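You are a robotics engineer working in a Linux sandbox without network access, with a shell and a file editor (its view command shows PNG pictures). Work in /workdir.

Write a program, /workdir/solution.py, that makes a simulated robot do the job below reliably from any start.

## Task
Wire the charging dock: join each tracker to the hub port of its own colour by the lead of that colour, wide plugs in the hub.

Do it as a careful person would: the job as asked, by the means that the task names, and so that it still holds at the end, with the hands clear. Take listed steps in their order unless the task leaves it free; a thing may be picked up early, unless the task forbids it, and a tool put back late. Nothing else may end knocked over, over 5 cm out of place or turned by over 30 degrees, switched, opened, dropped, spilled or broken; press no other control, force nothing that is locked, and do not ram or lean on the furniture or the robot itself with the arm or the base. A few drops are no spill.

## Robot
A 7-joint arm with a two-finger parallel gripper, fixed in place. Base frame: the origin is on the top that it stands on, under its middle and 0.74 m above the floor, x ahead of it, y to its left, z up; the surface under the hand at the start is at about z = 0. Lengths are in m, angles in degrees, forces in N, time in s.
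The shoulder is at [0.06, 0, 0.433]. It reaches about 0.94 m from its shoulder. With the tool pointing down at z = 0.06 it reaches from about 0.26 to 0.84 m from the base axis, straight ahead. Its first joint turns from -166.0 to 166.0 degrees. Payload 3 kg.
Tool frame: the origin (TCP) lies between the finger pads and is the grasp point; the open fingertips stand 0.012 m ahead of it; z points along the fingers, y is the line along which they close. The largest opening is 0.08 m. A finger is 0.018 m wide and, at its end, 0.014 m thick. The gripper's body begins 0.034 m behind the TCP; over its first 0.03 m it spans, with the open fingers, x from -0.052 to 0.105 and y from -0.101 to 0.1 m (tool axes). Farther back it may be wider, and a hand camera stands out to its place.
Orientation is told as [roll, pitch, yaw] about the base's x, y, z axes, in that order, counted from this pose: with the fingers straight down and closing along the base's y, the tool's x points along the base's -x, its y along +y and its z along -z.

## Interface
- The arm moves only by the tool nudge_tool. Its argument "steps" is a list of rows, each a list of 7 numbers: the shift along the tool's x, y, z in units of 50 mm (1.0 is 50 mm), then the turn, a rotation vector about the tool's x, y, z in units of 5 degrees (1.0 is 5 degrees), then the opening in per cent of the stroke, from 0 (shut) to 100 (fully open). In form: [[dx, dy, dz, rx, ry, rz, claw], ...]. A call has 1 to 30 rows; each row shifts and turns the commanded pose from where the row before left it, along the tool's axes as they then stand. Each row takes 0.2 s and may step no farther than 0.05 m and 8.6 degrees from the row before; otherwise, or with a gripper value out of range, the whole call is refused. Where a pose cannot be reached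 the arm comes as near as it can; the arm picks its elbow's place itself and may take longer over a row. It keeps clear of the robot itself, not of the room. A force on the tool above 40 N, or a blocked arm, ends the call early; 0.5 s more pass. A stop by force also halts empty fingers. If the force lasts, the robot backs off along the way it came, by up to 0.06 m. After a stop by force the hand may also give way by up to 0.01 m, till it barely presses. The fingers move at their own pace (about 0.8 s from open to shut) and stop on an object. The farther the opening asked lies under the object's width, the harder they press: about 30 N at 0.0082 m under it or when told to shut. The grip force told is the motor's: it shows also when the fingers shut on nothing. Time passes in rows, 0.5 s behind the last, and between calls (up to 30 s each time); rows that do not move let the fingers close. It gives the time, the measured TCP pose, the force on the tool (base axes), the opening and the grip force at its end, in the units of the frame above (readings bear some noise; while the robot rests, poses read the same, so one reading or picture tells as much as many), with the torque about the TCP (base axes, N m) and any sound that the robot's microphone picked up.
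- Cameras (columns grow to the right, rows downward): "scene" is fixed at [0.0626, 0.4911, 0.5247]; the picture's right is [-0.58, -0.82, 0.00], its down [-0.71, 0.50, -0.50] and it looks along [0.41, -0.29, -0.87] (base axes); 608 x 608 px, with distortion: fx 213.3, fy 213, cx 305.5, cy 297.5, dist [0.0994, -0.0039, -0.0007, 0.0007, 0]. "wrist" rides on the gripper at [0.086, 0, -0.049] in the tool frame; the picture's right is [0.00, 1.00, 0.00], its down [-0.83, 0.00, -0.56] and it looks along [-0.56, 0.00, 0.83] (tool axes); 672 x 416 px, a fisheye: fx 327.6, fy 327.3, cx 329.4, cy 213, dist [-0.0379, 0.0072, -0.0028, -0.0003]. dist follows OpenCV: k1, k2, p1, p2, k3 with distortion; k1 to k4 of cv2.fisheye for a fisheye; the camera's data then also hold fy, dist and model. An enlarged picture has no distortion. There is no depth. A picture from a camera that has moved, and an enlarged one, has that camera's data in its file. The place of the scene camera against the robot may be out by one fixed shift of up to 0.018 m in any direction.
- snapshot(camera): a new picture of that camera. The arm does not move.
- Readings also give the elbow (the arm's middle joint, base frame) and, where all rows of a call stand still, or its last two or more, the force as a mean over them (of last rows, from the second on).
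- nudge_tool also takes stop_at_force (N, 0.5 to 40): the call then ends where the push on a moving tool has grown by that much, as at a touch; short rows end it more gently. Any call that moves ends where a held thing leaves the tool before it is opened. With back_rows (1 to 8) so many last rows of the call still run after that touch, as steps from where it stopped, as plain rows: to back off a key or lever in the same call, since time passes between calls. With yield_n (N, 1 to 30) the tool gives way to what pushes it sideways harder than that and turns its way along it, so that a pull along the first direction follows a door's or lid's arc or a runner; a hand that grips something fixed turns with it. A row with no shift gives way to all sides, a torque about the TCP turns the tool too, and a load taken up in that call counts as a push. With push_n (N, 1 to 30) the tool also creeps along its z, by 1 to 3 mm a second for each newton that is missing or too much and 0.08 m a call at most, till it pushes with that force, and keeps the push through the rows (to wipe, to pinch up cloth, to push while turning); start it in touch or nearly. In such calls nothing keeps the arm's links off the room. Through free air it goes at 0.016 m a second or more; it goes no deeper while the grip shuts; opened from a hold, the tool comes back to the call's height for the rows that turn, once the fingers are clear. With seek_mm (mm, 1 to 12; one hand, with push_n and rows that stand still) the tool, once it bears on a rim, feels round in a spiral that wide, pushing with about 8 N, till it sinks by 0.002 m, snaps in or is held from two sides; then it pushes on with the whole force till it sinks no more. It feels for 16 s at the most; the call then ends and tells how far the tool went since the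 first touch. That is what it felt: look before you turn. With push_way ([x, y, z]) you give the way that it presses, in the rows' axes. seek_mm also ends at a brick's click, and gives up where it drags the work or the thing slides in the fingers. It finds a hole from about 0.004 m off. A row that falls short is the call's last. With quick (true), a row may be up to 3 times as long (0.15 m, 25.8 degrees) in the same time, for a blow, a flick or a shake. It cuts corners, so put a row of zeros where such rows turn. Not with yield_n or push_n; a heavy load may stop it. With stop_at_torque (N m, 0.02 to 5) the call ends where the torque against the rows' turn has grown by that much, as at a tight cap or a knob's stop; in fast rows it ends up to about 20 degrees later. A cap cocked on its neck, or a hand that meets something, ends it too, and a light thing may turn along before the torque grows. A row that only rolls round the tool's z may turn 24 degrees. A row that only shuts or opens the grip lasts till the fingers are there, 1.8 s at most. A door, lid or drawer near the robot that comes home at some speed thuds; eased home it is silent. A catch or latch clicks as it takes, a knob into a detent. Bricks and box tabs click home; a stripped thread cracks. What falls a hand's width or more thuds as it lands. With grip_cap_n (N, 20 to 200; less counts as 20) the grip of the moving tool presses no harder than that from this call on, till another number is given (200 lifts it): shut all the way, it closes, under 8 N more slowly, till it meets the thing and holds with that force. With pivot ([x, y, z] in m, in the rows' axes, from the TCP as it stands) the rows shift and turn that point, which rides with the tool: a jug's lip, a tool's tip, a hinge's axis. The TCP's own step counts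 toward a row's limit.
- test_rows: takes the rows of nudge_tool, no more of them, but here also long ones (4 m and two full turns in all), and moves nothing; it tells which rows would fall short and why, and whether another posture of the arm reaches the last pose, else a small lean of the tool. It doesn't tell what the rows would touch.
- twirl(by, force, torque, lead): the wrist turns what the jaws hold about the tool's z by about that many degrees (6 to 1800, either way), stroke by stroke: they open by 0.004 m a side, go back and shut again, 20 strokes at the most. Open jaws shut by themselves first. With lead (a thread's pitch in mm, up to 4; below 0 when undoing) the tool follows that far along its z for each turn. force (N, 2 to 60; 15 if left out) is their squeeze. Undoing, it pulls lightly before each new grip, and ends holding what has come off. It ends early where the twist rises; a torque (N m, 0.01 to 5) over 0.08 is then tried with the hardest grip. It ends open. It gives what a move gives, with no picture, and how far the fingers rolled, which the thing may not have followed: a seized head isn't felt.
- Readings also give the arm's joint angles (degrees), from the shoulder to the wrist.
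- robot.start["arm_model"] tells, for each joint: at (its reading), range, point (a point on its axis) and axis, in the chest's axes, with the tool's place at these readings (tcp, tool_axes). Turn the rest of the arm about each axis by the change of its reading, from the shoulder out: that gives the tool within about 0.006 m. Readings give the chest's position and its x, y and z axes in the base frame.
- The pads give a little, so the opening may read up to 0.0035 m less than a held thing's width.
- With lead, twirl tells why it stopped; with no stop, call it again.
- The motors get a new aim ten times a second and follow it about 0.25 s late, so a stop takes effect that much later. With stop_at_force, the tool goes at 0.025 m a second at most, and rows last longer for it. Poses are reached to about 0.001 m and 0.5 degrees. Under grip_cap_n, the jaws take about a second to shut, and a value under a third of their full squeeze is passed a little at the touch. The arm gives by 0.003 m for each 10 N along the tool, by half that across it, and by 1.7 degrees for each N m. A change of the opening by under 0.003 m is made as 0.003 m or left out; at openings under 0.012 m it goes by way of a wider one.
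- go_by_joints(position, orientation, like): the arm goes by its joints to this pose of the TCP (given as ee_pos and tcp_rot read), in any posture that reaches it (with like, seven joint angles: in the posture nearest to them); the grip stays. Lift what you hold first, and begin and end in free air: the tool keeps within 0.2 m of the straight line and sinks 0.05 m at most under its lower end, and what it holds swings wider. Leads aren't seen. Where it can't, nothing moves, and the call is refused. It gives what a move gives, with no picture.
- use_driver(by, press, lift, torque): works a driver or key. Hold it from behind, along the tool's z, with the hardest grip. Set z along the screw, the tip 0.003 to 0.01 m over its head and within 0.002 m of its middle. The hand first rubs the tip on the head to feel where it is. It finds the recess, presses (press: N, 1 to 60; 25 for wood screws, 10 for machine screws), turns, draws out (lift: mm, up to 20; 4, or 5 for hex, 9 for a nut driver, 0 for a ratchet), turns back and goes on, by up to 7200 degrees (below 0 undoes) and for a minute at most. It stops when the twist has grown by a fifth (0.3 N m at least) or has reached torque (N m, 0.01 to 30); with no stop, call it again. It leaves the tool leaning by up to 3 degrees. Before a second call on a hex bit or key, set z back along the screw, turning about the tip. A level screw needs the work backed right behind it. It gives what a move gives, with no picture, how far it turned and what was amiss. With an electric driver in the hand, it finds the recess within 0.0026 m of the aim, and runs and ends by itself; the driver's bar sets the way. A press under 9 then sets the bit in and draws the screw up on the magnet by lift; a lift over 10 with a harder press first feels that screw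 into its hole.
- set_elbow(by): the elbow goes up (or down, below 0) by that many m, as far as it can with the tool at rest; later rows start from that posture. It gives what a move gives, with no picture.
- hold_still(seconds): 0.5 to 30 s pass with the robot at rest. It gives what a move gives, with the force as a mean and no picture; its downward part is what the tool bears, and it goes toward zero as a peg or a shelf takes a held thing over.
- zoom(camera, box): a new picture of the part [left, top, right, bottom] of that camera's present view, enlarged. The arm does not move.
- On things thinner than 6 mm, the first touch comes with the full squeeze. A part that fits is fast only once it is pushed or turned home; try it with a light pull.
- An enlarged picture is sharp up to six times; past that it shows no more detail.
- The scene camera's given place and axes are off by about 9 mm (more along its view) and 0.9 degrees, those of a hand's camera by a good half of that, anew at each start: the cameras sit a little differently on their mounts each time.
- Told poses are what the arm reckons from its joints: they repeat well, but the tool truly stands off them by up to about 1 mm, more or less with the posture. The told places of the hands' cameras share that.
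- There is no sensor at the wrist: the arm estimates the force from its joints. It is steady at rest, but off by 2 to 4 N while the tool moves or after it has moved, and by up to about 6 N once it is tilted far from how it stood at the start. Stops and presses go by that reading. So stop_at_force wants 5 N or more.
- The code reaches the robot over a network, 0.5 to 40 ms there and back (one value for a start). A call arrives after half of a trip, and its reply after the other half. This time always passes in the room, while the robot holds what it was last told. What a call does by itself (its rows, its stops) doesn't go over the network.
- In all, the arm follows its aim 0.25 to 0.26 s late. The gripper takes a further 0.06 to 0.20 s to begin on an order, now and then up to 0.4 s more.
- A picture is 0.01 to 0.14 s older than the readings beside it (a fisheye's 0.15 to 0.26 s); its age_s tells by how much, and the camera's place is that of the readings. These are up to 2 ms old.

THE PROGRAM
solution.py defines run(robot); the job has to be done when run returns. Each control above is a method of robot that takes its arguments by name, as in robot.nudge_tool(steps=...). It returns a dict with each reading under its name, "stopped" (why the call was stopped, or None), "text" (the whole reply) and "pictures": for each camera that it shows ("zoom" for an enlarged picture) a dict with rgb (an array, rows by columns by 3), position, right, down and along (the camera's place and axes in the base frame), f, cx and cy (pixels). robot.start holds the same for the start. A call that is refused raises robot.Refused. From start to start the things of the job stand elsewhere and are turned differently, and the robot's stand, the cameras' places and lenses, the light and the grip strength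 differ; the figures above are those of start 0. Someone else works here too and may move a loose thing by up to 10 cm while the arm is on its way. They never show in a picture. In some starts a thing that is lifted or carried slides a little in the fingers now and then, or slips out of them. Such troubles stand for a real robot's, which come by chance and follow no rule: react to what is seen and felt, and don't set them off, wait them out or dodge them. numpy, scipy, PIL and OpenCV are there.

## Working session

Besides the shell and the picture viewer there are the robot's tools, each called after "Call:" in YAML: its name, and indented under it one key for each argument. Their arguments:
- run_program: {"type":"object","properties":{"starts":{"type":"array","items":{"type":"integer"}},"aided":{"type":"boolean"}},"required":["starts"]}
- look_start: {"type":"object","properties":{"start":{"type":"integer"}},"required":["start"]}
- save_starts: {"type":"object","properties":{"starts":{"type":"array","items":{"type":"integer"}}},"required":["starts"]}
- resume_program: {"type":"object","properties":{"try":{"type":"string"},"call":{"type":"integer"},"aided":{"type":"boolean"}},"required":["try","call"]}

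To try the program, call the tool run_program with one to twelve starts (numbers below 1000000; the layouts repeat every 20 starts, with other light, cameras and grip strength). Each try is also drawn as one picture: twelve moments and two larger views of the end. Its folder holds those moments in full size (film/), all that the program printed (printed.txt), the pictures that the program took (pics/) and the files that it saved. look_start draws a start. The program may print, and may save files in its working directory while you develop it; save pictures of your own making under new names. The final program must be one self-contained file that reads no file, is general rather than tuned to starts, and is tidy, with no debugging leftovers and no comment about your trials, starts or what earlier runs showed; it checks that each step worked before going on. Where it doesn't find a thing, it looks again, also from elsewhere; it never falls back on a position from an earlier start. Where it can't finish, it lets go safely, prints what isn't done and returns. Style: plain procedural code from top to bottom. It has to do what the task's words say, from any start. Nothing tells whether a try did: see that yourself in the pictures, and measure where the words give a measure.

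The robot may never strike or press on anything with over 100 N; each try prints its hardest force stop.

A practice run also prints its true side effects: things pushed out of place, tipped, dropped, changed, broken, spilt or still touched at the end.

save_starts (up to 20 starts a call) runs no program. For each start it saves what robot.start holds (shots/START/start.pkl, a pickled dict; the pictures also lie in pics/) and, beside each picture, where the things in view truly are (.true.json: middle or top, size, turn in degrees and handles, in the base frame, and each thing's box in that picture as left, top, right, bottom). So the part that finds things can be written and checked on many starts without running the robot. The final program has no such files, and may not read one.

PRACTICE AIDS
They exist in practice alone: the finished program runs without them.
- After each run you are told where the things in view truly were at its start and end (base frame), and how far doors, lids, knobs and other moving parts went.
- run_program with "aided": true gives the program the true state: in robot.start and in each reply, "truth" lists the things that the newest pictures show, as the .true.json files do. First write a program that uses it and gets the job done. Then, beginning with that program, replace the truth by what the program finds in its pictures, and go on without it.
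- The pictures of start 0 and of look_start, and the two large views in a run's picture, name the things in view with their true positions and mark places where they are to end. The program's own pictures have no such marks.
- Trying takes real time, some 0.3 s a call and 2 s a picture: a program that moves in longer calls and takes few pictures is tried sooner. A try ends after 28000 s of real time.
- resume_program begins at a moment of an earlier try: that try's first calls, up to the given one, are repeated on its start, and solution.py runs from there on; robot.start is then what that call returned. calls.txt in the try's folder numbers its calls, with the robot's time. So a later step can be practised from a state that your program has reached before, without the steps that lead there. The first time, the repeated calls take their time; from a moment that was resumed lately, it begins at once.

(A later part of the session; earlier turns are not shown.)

Call:
run_program:
  starts: [264,424,403,406,407,409,410,411,412,415,419,433]

```text
start 264: the program ran to its end; ended at 742 s after 599 calls; force stops 1, the hardest at 40 N; side effects: none; picture: runs/052_start264/film.png
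truly, at the start (base frame, m): red lead middle [0.579, 0.437, 0.002]; wide red plug middle [0.579, 0.333, 0.005], turned 163.0 degrees; narrow red plug middle [0.522, 0.352, 0.005], turned 163.0 degrees; yellow lead middle [0.419, 0.416, 0.004]; wide yellow plug middle [0.467, 0.322, 0.005], turned -168.0 degrees; narrow yellow plug middle [0.408, 0.316, 0.005], turned -172.0 degrees; green lead middle [0.355, 0.471, 0.004]; wide green plug middle [0.347, 0.373, 0.005], turned 155.0 degrees; narrow green plug middle [0.292, 0.385, 0.005], turned 160.0 degrees; blue lead middle [0.236, 0.417, 0.002]; wide blue plug middle [0.274, 0.32, 0.005], turned -176.0 degrees; narrow blue plug middle [0.214, 0.317, 0.005], turned -176.0 degrees; white lead middle [0.136, 0.4, 0.002]; wide white plug middle [0.132, 0.296, 0.005], turned 161.0 degrees; narrow white plug middle [0.076, 0.317, 0.005], turned 161.0 degrees
truly, at the end (base frame, m): red lead middle [0.418, 0.363, 0.02]; wide red plug middle [0.346, 0.285, 0.035], turned -180.0 degrees; narrow red plug middle [0.492, 0.286, 0.034], turned -177.0 degrees; yellow lead middle [0.433, 0.342, 0.035]; wide yellow plug middle [0.374, 0.285, 0.034], turned 4.0 degrees; narrow yellow plug middle [0.565, 0.286, 0.034], turned 0.0 degrees; green lead middle [0.238, 0.36, 0.022]; wide green plug middle [0.317, 0.285, 0.034], turned 179.0 degrees; narrow green plug middle [0.114, 0.286, 0.034], turned 177.0 degrees; blue lead middle [0.346, 0.376, 0.017]; wide blue plug middle [0.432, 0.285, 0.034], turned -176.0 degrees; narrow blue plug middle [0.259, 0.287, 0.034], turned 172.0 degrees; white lead middle [0.291, 0.367, 0.018]; wide white plug middle [0.403, 0.286, 0.034], turned -176.0 degrees; narrow white plug middle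 [0.186, 0.287, 0.033], turned 176.0 degrees; cooler middle [-0.059, 0.443, 0.053], turned -180.0 degrees
All five leads are plugged in.
real s 1300 cpu 120.6

start 424: the program ran to its end; ended at 530 s after 335 calls; force stops 0; side effects: none; picture: runs/052_start424/film.png
truly, at the start (base frame, m): red lead middle [0.58, 0.437, 0.002]; wide red plug middle [0.579, 0.333, 0.005], turned 163.0 degrees; narrow red plug middle [0.522, 0.352, 0.005], turned 163.0 degrees; yellow lead middle [0.419, 0.416, 0.004]; wide yellow plug middle [0.467, 0.322, 0.005], turned -168.0 degrees; narrow yellow plug middle [0.408, 0.315, 0.005], turned -172.0 degrees; green lead middle [0.355, 0.471, 0.004]; wide green plug middle [0.347, 0.373, 0.005], turned 155.0 degrees; narrow green plug middle [0.292, 0.385, 0.005], turned 160.0 degrees; blue lead middle [0.236, 0.417, 0.002]; wide blue plug middle [0.274, 0.32, 0.005], turned -176.0 degrees; narrow blue plug middle [0.214, 0.317, 0.005], turned -176.0 degrees; white lead middle [0.137, 0.4, 0.002]; wide white plug middle [0.132, 0.296, 0.005], turned 161.0 degrees; narrow white plug middle [0.076, 0.317, 0.005], turned 161.0 degrees
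truly, at the end (base frame, m): red lead middle [0.418, 0.364, 0.02]; wide red plug middle [0.346, 0.284, 0.034], turned 180.0 degrees; narrow red plug middle [0.493, 0.286, 0.034], turned -178.0 degrees; yellow lead middle [0.432, 0.333, 0.025]; wide yellow plug middle [0.375, 0.285, 0.033], turned -180.0 degrees; narrow yellow plug middle [0.565, 0.286, 0.034], turned -178.0 degrees; green lead middle [0.257, 0.333, 0.024]; wide green plug middle [0.317, 0.284, 0.034], turned -180.0 degrees; narrow green plug middle [0.116, 0.287, 0.034], turned 171.0 degrees; blue lead middle [0.324, 0.353, 0.017]; wide blue plug middle [0.433, 0.285, 0.034], turned -179.0 degrees; narrow blue plug middle [0.257, 0.286, 0.034], turned -178.0 degrees; white lead middle [0.296, 0.366, 0.022]; wide white plug middle [0.404, 0.284, 0.034], turned -180.0 degrees; narrow white plug middle [0.185, 0.286, 0.034], turned -180.0 degrees; cooler middle [-0.058, 0.443, 0.053], turned 180.0 degrees
All five leads are plugged in.
real s 864 cpu 85.6

start 403: the program ran to its end; ended at 389 s after 250 calls; force stops 1, the hardest at 40 N; side effects: none; picture: runs/052_start403/film.png
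truly, at the start (base frame, m): red lead middle [0.548, 0.388, 0.002]; wide red plug middle [0.526, 0.286, 0.005], turned 151.0 degrees; narrow red plug middle [0.474, 0.317, 0.005], turned 151.0 degrees; yellow lead middle [0.382, 0.342, 0.002]; wide yellow plug middle [0.418, 0.244, 0.005], turned -176.0 degrees; narrow yellow plug middle [0.358, 0.242, 0.005], turned -176.0 degrees; green lead middle [0.271, 0.365, 0.002]; wide green plug middle [0.304, 0.266, 0.005], turned -178.0 degrees; narrow green plug middle [0.244, 0.266, 0.005], turned -178.0 degrees; blue lead middle [0.191, 0.41, 0.002]; wide blue plug middle [0.189, 0.306, 0.005], turned 162.0 degrees; narrow blue plug middle [0.133, 0.325, 0.005], turned 162.0 degrees; white lead middle [0.021, 0.405, 0.002]; wide white plug middle [0.078, 0.318, 0.005], turned -164.0 degrees; narrow white plug middle [0.02, 0.302, 0.005], turned -164.0 degrees
truly, at the end (base frame, m): red lead middle [0.37, 0.313, 0.02]; wide red plug middle [0.296, 0.235, 0.034], turned 179.0 degrees; narrow red plug middle [0.443, 0.236, 0.034], turned -179.0 degrees; yellow lead middle [0.42, 0.302, 0.019]; wide yellow plug middle [0.325, 0.234, 0.034], turned 180.0 degrees; narrow yellow plug middle [0.515, 0.236, 0.034], turned -180.0 degrees; green lead middle [0.169, 0.32, 0.018]; wide green plug middle [0.266, 0.235, 0.034], turned -177.0 degrees; narrow green plug middle [0.063, 0.236, 0.034], turned 180.0 degrees; blue lead middle [0.286, 0.321, 0.02]; wide blue plug middle [0.383, 0.234, 0.034], turned -180.0 degrees; narrow blue plug middle [0.207, 0.236, 0.034], turned 180.0 degrees; white lead middle [0.252, 0.315, 0.017]; wide white plug middle [0.354, 0.234, 0.034], turned -180.0 degrees; narrow white plug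 middle [0.135, 0.236, 0.033], turned 179.0 degrees; cooler middle [-0.108, 0.393, 0.053], turned 180.0 degrees
All five leads are plugged in.
real s 588 cpu 62.4

start 406: the program ran to its end; ended at 450 s after 281 calls; force stops 0; side effects: none; picture: runs/052_start406/film.png
truly, at the start (base frame, m): red lead middle [0.484, 0.345, 0.002]; wide red plug middle [0.566, 0.281, 0.005], turned -145.0 degrees; narrow red plug middle [0.516, 0.247, 0.005], turned -145.0 degrees; yellow lead middle [0.344, 0.354, 0.003]; wide yellow plug middle [0.419, 0.288, 0.005], turned -151.0 degrees; narrow yellow plug middle [0.37, 0.249, 0.005], turned -155.0 degrees; green lead middle [0.311, 0.353, 0.003]; wide green plug middle [0.313, 0.246, 0.005], turned 170.0 degrees; narrow green plug middle [0.264, 0.267, 0.005], turned 167.0 degrees; blue lead middle [0.2, 0.379, 0.002]; wide blue plug middle [0.214, 0.276, 0.005], turned 170.0 degrees; narrow blue plug middle [0.155, 0.287, 0.005], turned 170.0 degrees; white lead middle [-0.019, 0.372, 0.002]; wide white plug middle [0.058, 0.302, 0.005], turned -149.0 degrees; narrow white plug middle [0.006, 0.272, 0.005], turned -149.0 degrees
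truly, at the end (base frame, m): red lead middle [0.368, 0.306, 0.023]; wide red plug middle [0.296, 0.234, 0.034], turned 0.0 degrees; narrow red plug middle [0.443, 0.236, 0.034], turned 1.0 degrees; yellow lead middle [0.383, 0.274, 0.019]; wide yellow plug middle [0.325, 0.235, 0.034], turned -180.0 degrees; narrow yellow plug middle [0.515, 0.236, 0.034], turned -178.0 degrees; green lead middle [0.194, 0.303, 0.019]; wide green plug middle [0.268, 0.235, 0.034], turned 176.0 degrees; narrow green plug middle [0.064, 0.236, 0.034], turned 176.0 degrees; blue lead middle [0.293, 0.317, 0.018]; wide blue plug middle [0.382, 0.236, 0.034], turned -177.0 degrees; narrow blue plug middle [0.207, 0.236, 0.033], turned -178.0 degrees; white lead middle [0.245, 0.316, 0.021]; wide white plug middle [0.354, 0.235, 0.034], turned -180.0 degrees; narrow white plug middle [0.135, 0.236, 0.034], turned 180.0 degrees; cooler middle [-0.108, 0.393, 0.053], turned 180.0 degrees
All five leads are plugged in.
real s 708 cpu 72.6

start 407: the program ran to its end; ended at 375 s after 230 calls; force stops 0; side effects: none; picture: runs/052_start407/film.png
truly, at the start (base frame, m): red lead middle [0.494, 0.405, 0.002]; wide red plug middle [0.571, 0.344, 0.005], turned -152.0 degrees; narrow red plug middle [0.526, 0.301, 0.005], turned -146.0 degrees; yellow lead middle [0.453, 0.427, 0.004]; wide yellow plug middle [0.484, 0.326, 0.005], turned -178.0 degrees; narrow yellow plug middle [0.424, 0.329, 0.005], turned 179.0 degrees; green lead middle [0.354, 0.448, 0.002]; wide green plug middle [0.382, 0.348, 0.005], turned 179.0 degrees; narrow green plug middle [0.322, 0.35, 0.005], turned 179.0 degrees; blue lead middle [0.214, 0.466, 0.002]; wide blue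 plug middle [0.273, 0.38, 0.005], turned -163.0 degrees; narrow blue plug middle [0.215, 0.363, 0.005], turned -163.0 degrees; white lead middle [0.17, 0.402, 0.002]; wide white plug middle [0.202, 0.297, 0.005], turned 165.0 degrees; narrow white plug middle [0.145, 0.314, 0.005], turned 165.0 degrees; cooler middle [-0.059, 0.443, 0.053], turned -180.0 degrees
truly, at the end (base frame, m): red lead middle [0.423, 0.362, 0.018]; wide red plug middle [0.346, 0.285, 0.034], turned 180.0 degrees; narrow red plug middle [0.492, 0.287, 0.034], turned -178.0 degrees; yellow lead middle [0.469, 0.355, 0.019]; wide yellow plug middle [0.375, 0.285, 0.034], turned 179.0 degrees; narrow yellow plug middle [0.564, 0.287, 0.033], turned -176.0 degrees; green lead middle [0.215, 0.37, 0.018]; wide green plug middle [0.316, 0.285, 0.034], turned -178.0 degrees; narrow green plug middle [0.114, 0.286, 0.034], turned 179.0 degrees; blue lead middle [0.346, 0.374, 0.016]; wide blue plug middle [0.433, 0.285, 0.034], turned -179.0 degrees; narrow blue plug middle [0.257, 0.287, 0.033], turned 179.0 degrees; white lead middle [0.289, 0.365, 0.021]; wide white plug middle [0.404, 0.285, 0.034], turned -179.0 degrees; narrow white plug middle [0.185, 0.286, 0.034], turned -179.0 degrees; cooler middle [-0.059, 0.443, 0.053], turned -180.0 degrees
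All five leads are plugged in.
real s 577 cpu 62.6

start 409: the program ran to its end; ended at 570 s after 341 calls; force stops 0; side effects: none; picture: runs/052_start409/film.png
truly, at the start (base frame, m): red lead middle [0.472, 0.412, 0.002]; wide red plug middle [0.493, 0.309, 0.005], turned 175.0 degrees; narrow red plug middle [0.433, 0.316, 0.005], turned 175.0 degrees; yellow lead middle [0.378, 0.413, 0.002]; wide yellow plug middle [0.389, 0.309, 0.005], turned 169.0 degrees; narrow yellow plug middle [0.33, 0.322, 0.005], turned 169.0 degrees; green lead middle [0.236, 0.419, 0.003]; wide green plug middle [0.28, 0.328, 0.005], turned -174.0 degrees; narrow green plug middle [0.226, 0.314, 0.005], turned -172.0 degrees; blue lead middle [0.224, 0.353, 0.002]; wide blue plug middle [0.212, 0.248, 0.005], turned 154.0 degrees; narrow blue plug middle [0.158, 0.277, 0.005], turned 160.0 degrees; white lead middle [-0.046, 0.357, 0.002]; wide white plug middle [0.034, 0.29, 0.005], turned -147.0 degrees; narrow white plug middle [-0.017, 0.258, 0.005], turned -147.0 degrees
truly, at the end (base frame, m): red lead middle [0.321, 0.313, 0.019]; wide red plug middle [0.246, 0.235, 0.034], turned 180.0 degrees; narrow red plug middle [0.393, 0.236, 0.034], turned -178.0 degrees; yellow lead middle [0.37, 0.302, 0.019]; wide yellow plug middle [0.275, 0.235, 0.034], turned 179.0 degrees; narrow yellow plug middle [0.465, 0.236, 0.034], turned -180.0 degrees; green lead middle [0.118, 0.32, 0.021]; wide green plug middle [0.217, 0.235, 0.034], turned -180.0 degrees; narrow green plug middle [0.013, 0.236, 0.034], turned 179.0 degrees; blue lead middle [0.245, 0.323, 0.016]; wide blue plug middle [0.333, 0.235, 0.034], turned -179.0 degrees; narrow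 blue plug middle [0.157, 0.236, 0.034], turned 180.0 degrees; white lead middle [0.192, 0.315, 0.025]; wide white plug middle [0.304, 0.235, 0.034], turned 1.0 degrees; narrow white plug middle [0.085, 0.236, 0.034], turned -180.0 degrees; cooler middle [-0.158, 0.393, 0.053], turned 180.0 degrees
All five leads are plugged in.
real s 807 cpu 93.9

start 410: the program ran to its end; ended at 399 s after 251 calls; force stops 0; side effects: none; picture: runs/052_start410/film.png
truly, at the start (base frame, m): red lead middle [0.599, 0.448, 0.002]; wide red plug middle [0.572, 0.347, 0.005], turned 148.0 degrees; narrow red plug middle [0.522, 0.38, 0.005], turned 148.0 degrees; yellow lead middle [0.457, 0.48, 0.002]; wide yellow plug middle [0.467, 0.376, 0.005], turned 169.0 degrees; narrow yellow plug middle [0.408, 0.389, 0.005], turned 169.0 degrees; green lead middle [0.366, 0.363, 0.003]; wide green plug middle [0.442, 0.295, 0.005], turned 169.0 degrees; narrow green plug middle [0.383, 0.308, 0.005], turned 169.0 degrees; blue lead middle [0.329, 0.463, 0.002]; wide blue plug middle [0.344, 0.36, 0.005], turned 171.0 degrees; narrow blue plug middle [0.285, 0.37, 0.005], turned 171.0 degrees; white lead middle [0.08, 0.46, 0.002]; wide white plug middle [0.131, 0.369, 0.005], turned -167.0 degrees; narrow white plug middle [0.072, 0.357, 0.005], turned -167.0 degrees
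truly, at the end (base frame, m): red lead middle [0.42, 0.364, 0.02]; wide red plug middle [0.346, 0.284, 0.034], turned 180.0 degrees; narrow red plug middle [0.492, 0.286, 0.034], turned -177.0 degrees; yellow lead middle [0.469, 0.354, 0.022]; wide yellow plug middle [0.375, 0.284, 0.034], turned 180.0 degrees; narrow yellow plug middle [0.565, 0.286, 0.034], turned -179.0 degrees; green lead middle [0.197, 0.361, 0.017]; wide green plug middle [0.317, 0.284, 0.034], turned -180.0 degrees; narrow green plug middle [0.114, 0.286, 0.033], turned 176.0 degrees; blue lead middle [0.346, 0.373, 0.016]; wide blue plug middle [0.433, 0.284, 0.034], turned 180.0 degrees; narrow blue plug middle [0.257, 0.286, 0.034], turned 180.0 degrees; white lead middle [0.295, 0.367, 0.022]; wide white plug middle [0.404, 0.284, 0.034], turned -180.0 degrees; narrow white plug middle [0.185, 0.286, 0.034], turned 179.0 degrees; cooler middle [-0.058, 0.443, 0.053], turned 180.0 degrees
All five leads are plugged in.
real s 579 cpu 62.5

start 411: the program ran to its end; ended at 372 s after 234 calls; force stops 0; side effects: none; picture: runs/052_start411/film.png
truly, at the start (base frame, m): red lead middle [0.579, 0.464, 0.002]; wide red plug middle [0.617, 0.367, 0.005], turned -176.0 degrees; narrow red plug middle [0.557, 0.364, 0.005], turned -176.0 degrees; yellow lead middle [0.346, 0.518, 0.002]; wide yellow plug middle [0.403, 0.431, 0.005], turned -164.0 degrees; narrow yellow plug middle [0.345, 0.415, 0.005], turned -164.0 degrees; green lead middle [0.432, 0.417, 0.004]; wide green plug middle [0.469, 0.32, 0.005], turned -178.0 degrees; narrow green plug middle [0.409, 0.319, 0.005], turned -178.0 degrees; blue lead middle [0.186, 0.418, 0.002]; wide blue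 plug middle [0.258, 0.342, 0.005], turned -154.0 degrees; narrow blue plug middle [0.203, 0.317, 0.005], turned -154.0 degrees; white lead middle [0.073, 0.415, 0.002]; wide white plug middle [0.125, 0.324, 0.005], turned -167.0 degrees; narrow white plug middle [0.066, 0.312, 0.005], turned -167.0 degrees
truly, at the end (base frame, m): red lead middle [0.42, 0.363, 0.019]; wide red plug middle [0.346, 0.285, 0.034], turned 180.0 degrees; narrow red plug middle [0.492, 0.286, 0.034], turned -178.0 degrees; yellow lead middle [0.468, 0.357, 0.023]; wide yellow plug middle [0.375, 0.285, 0.034], turned 179.0 degrees; narrow yellow plug middle [0.564, 0.286, 0.034], turned -179.0 degrees; green lead middle [0.217, 0.371, 0.018]; wide green plug middle [0.317, 0.285, 0.033], turned -179.0 degrees; narrow green plug middle [0.114, 0.286, 0.034], turned 178.0 degrees; blue lead middle [0.341, 0.375, 0.017]; wide blue plug middle [0.432, 0.286, 0.033], turned -178.0 degrees; narrow blue plug middle [0.258, 0.287, 0.034], turned 177.0 degrees; white lead middle [0.296, 0.366, 0.021]; wide white plug middle [0.404, 0.285, 0.034], turned -180.0 degrees; narrow white plug middle [0.185, 0.286, 0.034], turned 178.0 degrees; cooler middle [-0.059, 0.443, 0.053], turned -180.0 degrees
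All five leads are plugged in.
real s 565 cpu 63.7

start 412: the program ran to its end; ended at 430 s after 267 calls; force stops 0; side effects: none; picture: runs/052_start412/film.png
truly, at the start (base frame, m): red lead middle [0.546, 0.437, 0.003]; wide red plug middle [0.608, 0.361, 0.005], turned -162.0 degrees; narrow red plug middle [0.555, 0.328, 0.005], turned -163.0 degrees; yellow lead middle [0.498, 0.455, 0.003]; wide yellow plug middle [0.496, 0.351, 0.005], turned 166.0 degrees; narrow yellow plug middle [0.441, 0.369, 0.005], turned 162.0 degrees; green lead middle [0.393, 0.397, 0.002]; wide green plug middle [0.415, 0.296, 0.005], turned 176.0 degrees; narrow green plug middle [0.356, 0.301, 0.005], turned 176.0 degrees; blue lead middle [0.225, 0.413, 0.002]; wide blue plug middle [0.253, 0.313, 0.005], turned 178.0 degrees; narrow blue plug middle [0.193, 0.316, 0.005], turned 178.0 degrees; white lead middle [0.104, 0.513, 0.002]; wide white plug middle [0.162, 0.426, 0.005], turned -163.0 degrees; narrow white plug middle [0.104, 0.41, 0.005], turned -163.0 degrees; cooler middle [-0.058, 0.443, 0.053], turned 180.0 degrees
truly, at the end (base frame, m): red lead middle [0.43, 0.366, 0.023]; wide red plug middle [0.346, 0.285, 0.034], turned 179.0 degrees; narrow red plug middle [0.493, 0.286, 0.034], turned -179.0 degrees; yellow lead middle [0.47, 0.349, 0.021]; wide yellow plug middle [0.375, 0.285, 0.034], turned 179.0 degrees; narrow yellow plug middle [0.565, 0.286, 0.034], turned -180.0 degrees; green lead middle [0.218, 0.369, 0.017]; wide green plug middle [0.317, 0.285, 0.034], turned -180.0 degrees; narrow green plug middle [0.114, 0.286, 0.034], turned 179.0 degrees; blue lead middle [0.341, 0.374, 0.017]; wide blue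 plug middle [0.433, 0.285, 0.033], turned -179.0 degrees; narrow blue plug middle [0.257, 0.286, 0.034], turned 179.0 degrees; white lead middle [0.295, 0.367, 0.022]; wide white plug middle [0.404, 0.285, 0.034], turned -179.0 degrees; narrow white plug middle [0.185, 0.286, 0.033], turned -180.0 degrees; cooler middle [-0.058, 0.443, 0.053], turned 180.0 degrees
All five leads are plugged in.
real s 655 cpu 69.1

start 415: the program ran to its end; ended at 402 s after 249 calls; force stops 0; side effects: none; picture: runs/052_start415/film.png
truly, at the start (base frame, m): red lead middle [0.517, 0.436, 0.002]; wide red plug middle [0.568, 0.345, 0.005], turned -167.0 degrees; narrow red plug middle [0.509, 0.333, 0.005], turned -167.0 degrees; yellow lead middle [0.411, 0.396, 0.002]; wide yellow plug middle [0.465, 0.307, 0.005], turned -164.0 degrees; narrow yellow plug middle [0.407, 0.292, 0.005], turned -166.0 degrees; green lead middle [0.331, 0.413, 0.002]; wide green plug middle [0.344, 0.309, 0.005], turned 167.0 degrees; narrow green plug middle [0.285, 0.322, 0.005], turned 169.0 degrees; blue lead middle [0.193, 0.42, 0.002]; wide blue plug middle [0.233, 0.324, 0.005], turned -175.0 degrees; narrow blue plug middle [0.173, 0.319, 0.005], turned -175.0 degrees; white lead middle [0.116, 0.479, 0.002]; wide white plug middle [0.1, 0.376, 0.005], turned 154.0 degrees; narrow white plug middle [0.046, 0.403, 0.005], turned 154.0 degrees; cooler middle [-0.108, 0.443, 0.053], turned 180.0 degrees
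truly, at the end (base frame, m): red lead middle [0.371, 0.363, 0.02]; wide red plug middle [0.296, 0.284, 0.034], turned 180.0 degrees; narrow red plug middle [0.443, 0.286, 0.034], turned -179.0 degrees; yellow lead middle [0.42, 0.353, 0.019]; wide yellow plug middle [0.326, 0.285, 0.034], turned 178.0 degrees; narrow yellow plug middle [0.514, 0.286, 0.034], turned -178.0 degrees; green lead middle [0.168, 0.369, 0.017]; wide green plug middle [0.267, 0.285, 0.034], turned -180.0 degrees; narrow green plug middle [0.063, 0.286, 0.034], turned 179.0 degrees; blue lead middle [0.292, 0.375, 0.016]; wide blue plug middle [0.382, 0.285, 0.033], turned -178.0 degrees; narrow blue plug middle [0.208, 0.286, 0.033], turned 177.0 degrees; white lead middle [0.246, 0.367, 0.021]; wide white plug middle [0.354, 0.284, 0.034], turned -180.0 degrees; narrow white plug middle [0.135, 0.286, 0.033], turned 180.0 degrees; cooler middle [-0.108, 0.443, 0.053], turned 180.0 degrees
All five leads are plugged in.
real s 641 cpu 67.0

start 419: the program ran to its end; ended at 439 s after 279 calls; force stops 0; side effects: none; picture: runs/052_start419/film.png
truly, at the start (base frame, m): red lead middle [0.492, 0.482, 0.002]; wide red plug middle [0.573, 0.416, 0.005], turned -146.0 degrees; narrow red plug middle [0.523, 0.384, 0.005], turned -146.0 degrees; yellow lead middle [0.359, 0.519, 0.002]; wide yellow plug middle [0.406, 0.425, 0.005], turned -170.0 degrees; narrow yellow plug middle [0.345, 0.417, 0.005], turned -172.0 degrees; green lead middle [0.392, 0.44, 0.002]; wide green plug middle [0.454, 0.362, 0.005], turned -162.0 degrees; narrow green plug middle [0.4, 0.333, 0.005], turned -159.0 degrees; blue lead middle [0.21, 0.455, 0.002]; wide blue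 plug middle [0.265, 0.366, 0.005], turned -166.0 degrees; narrow blue plug middle [0.206, 0.352, 0.005], turned -166.0 degrees; white lead middle [0.078, 0.468, 0.002]; wide white plug middle [0.154, 0.397, 0.005], turned -150.0 degrees; narrow white plug middle [0.102, 0.368, 0.005], turned -150.0 degrees; cooler middle [-0.058, 0.443, 0.053], turned 180.0 degrees
truly, at the end (base frame, m): red lead middle [0.423, 0.364, 0.021]; wide red plug middle [0.346, 0.284, 0.034], turned 180.0 degrees; narrow red plug middle [0.493, 0.286, 0.034], turned -180.0 degrees; yellow lead middle [0.458, 0.364, 0.025]; wide yellow plug middle [0.375, 0.285, 0.033], turned 180.0 degrees; narrow yellow plug middle [0.565, 0.286, 0.034], turned -179.0 degrees; green lead middle [0.221, 0.367, 0.02]; wide green plug middle [0.317, 0.285, 0.034], turned -179.0 degrees; narrow green plug middle [0.113, 0.286, 0.034], turned -180.0 degrees; blue lead middle [0.346, 0.374, 0.017]; wide blue plug middle [0.433, 0.285, 0.033], turned -179.0 degrees; narrow blue plug middle [0.257, 0.286, 0.034], turned 180.0 degrees; white lead middle [0.296, 0.366, 0.02]; wide white plug middle [0.404, 0.284, 0.034], turned -180.0 degrees; narrow white plug middle [0.185, 0.286, 0.034], turned 180.0 degrees; cooler middle [-0.058, 0.443, 0.053], turned 180.0 degrees
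All five leads are plugged in.
real s 696 cpu 69.4

start 433: the program ran to its end; ended at 384 s after 242 calls; force stops 2, the hardest at 40 N; side effects: none; picture: runs/052_start433/film.png
truly, at the start (base frame, m): red lead middle [0.45, 0.506, 0.002]; wide red plug middle [0.509, 0.421, 0.005], turned -164.0 degrees; narrow red plug middle [0.452, 0.403, 0.005], turned -164.0 degrees; yellow lead middle [0.416, 0.515, 0.003]; wide yellow plug middle [0.4, 0.409, 0.005], turned 156.0 degrees; narrow yellow plug middle [0.348, 0.441, 0.005], turned 156.0 degrees; green lead middle [0.399, 0.416, 0.004]; wide green plug middle [0.446, 0.328, 0.005], turned -164.0 degrees; narrow green plug middle [0.388, 0.313, 0.005], turned -164.0 degrees; blue lead middle [0.232, 0.458, 0.002]; wide blue plug middle [0.275, 0.363, 0.005], turned -171.0 degrees; narrow blue plug middle [0.217, 0.357, 0.005], turned -175.0 degrees; white lead middle [0.181, 0.479, 0.004]; wide white plug middle [0.164, 0.376, 0.005], turned 154.0 degrees; narrow white plug middle [0.111, 0.404, 0.005], turned 154.0 degrees; cooler middle [-0.058, 0.443, 0.053], turned 180.0 degrees
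truly, at the end (base frame, m): red lead middle [0.42, 0.363, 0.019]; wide red plug middle [0.346, 0.284, 0.034], turned 180.0 degrees; narrow red plug middle [0.493, 0.286, 0.034], turned -178.0 degrees; yellow lead middle [0.464, 0.37, 0.02]; wide yellow plug middle [0.375, 0.284, 0.034], turned 0.0 degrees; narrow yellow plug middle [0.565, 0.286, 0.034], turned -179.0 degrees; green lead middle [0.223, 0.368, 0.017]; wide green plug middle [0.317, 0.285, 0.034], turned -179.0 degrees; narrow green plug middle [0.113, 0.286, 0.034], turned 179.0 degrees; blue lead middle [0.336, 0.372, 0.019]; wide blue plug middle [0.433, 0.285, 0.033], turned -179.0 degrees; narrow blue plug middle [0.257, 0.286, 0.034], turned 180.0 degrees; white lead middle [0.296, 0.367, 0.021]; wide white plug middle [0.404, 0.284, 0.034], turned -180.0 degrees; narrow white plug middle [0.185, 0.286, 0.033], turned 180.0 degrees; cooler middle [-0.058, 0.443, 0.053], turned 180.0 degrees
All five leads are plugged in.
real s 603 cpu 65.6
```

```bash
cd /workdir && cat dev/final.sh && dev/final.sh && wc -l solution.py && grep -nE 'dbg|pickle|open\(|truth' solution.py; python3 -c "import ast;ast.parse(open('/workdir/solution.py').read());print('ok')"
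```

```text
#!/bin/bash
cd /workdir; cat src/[a-z]_*.py | grep -v '#dbg$' > ${1:-solution.py}; python3 -m py_compile ${1:-solution.py} && wc -l ${1:-solution.py}
1830 solution.py
1830 solution.py
ok
```

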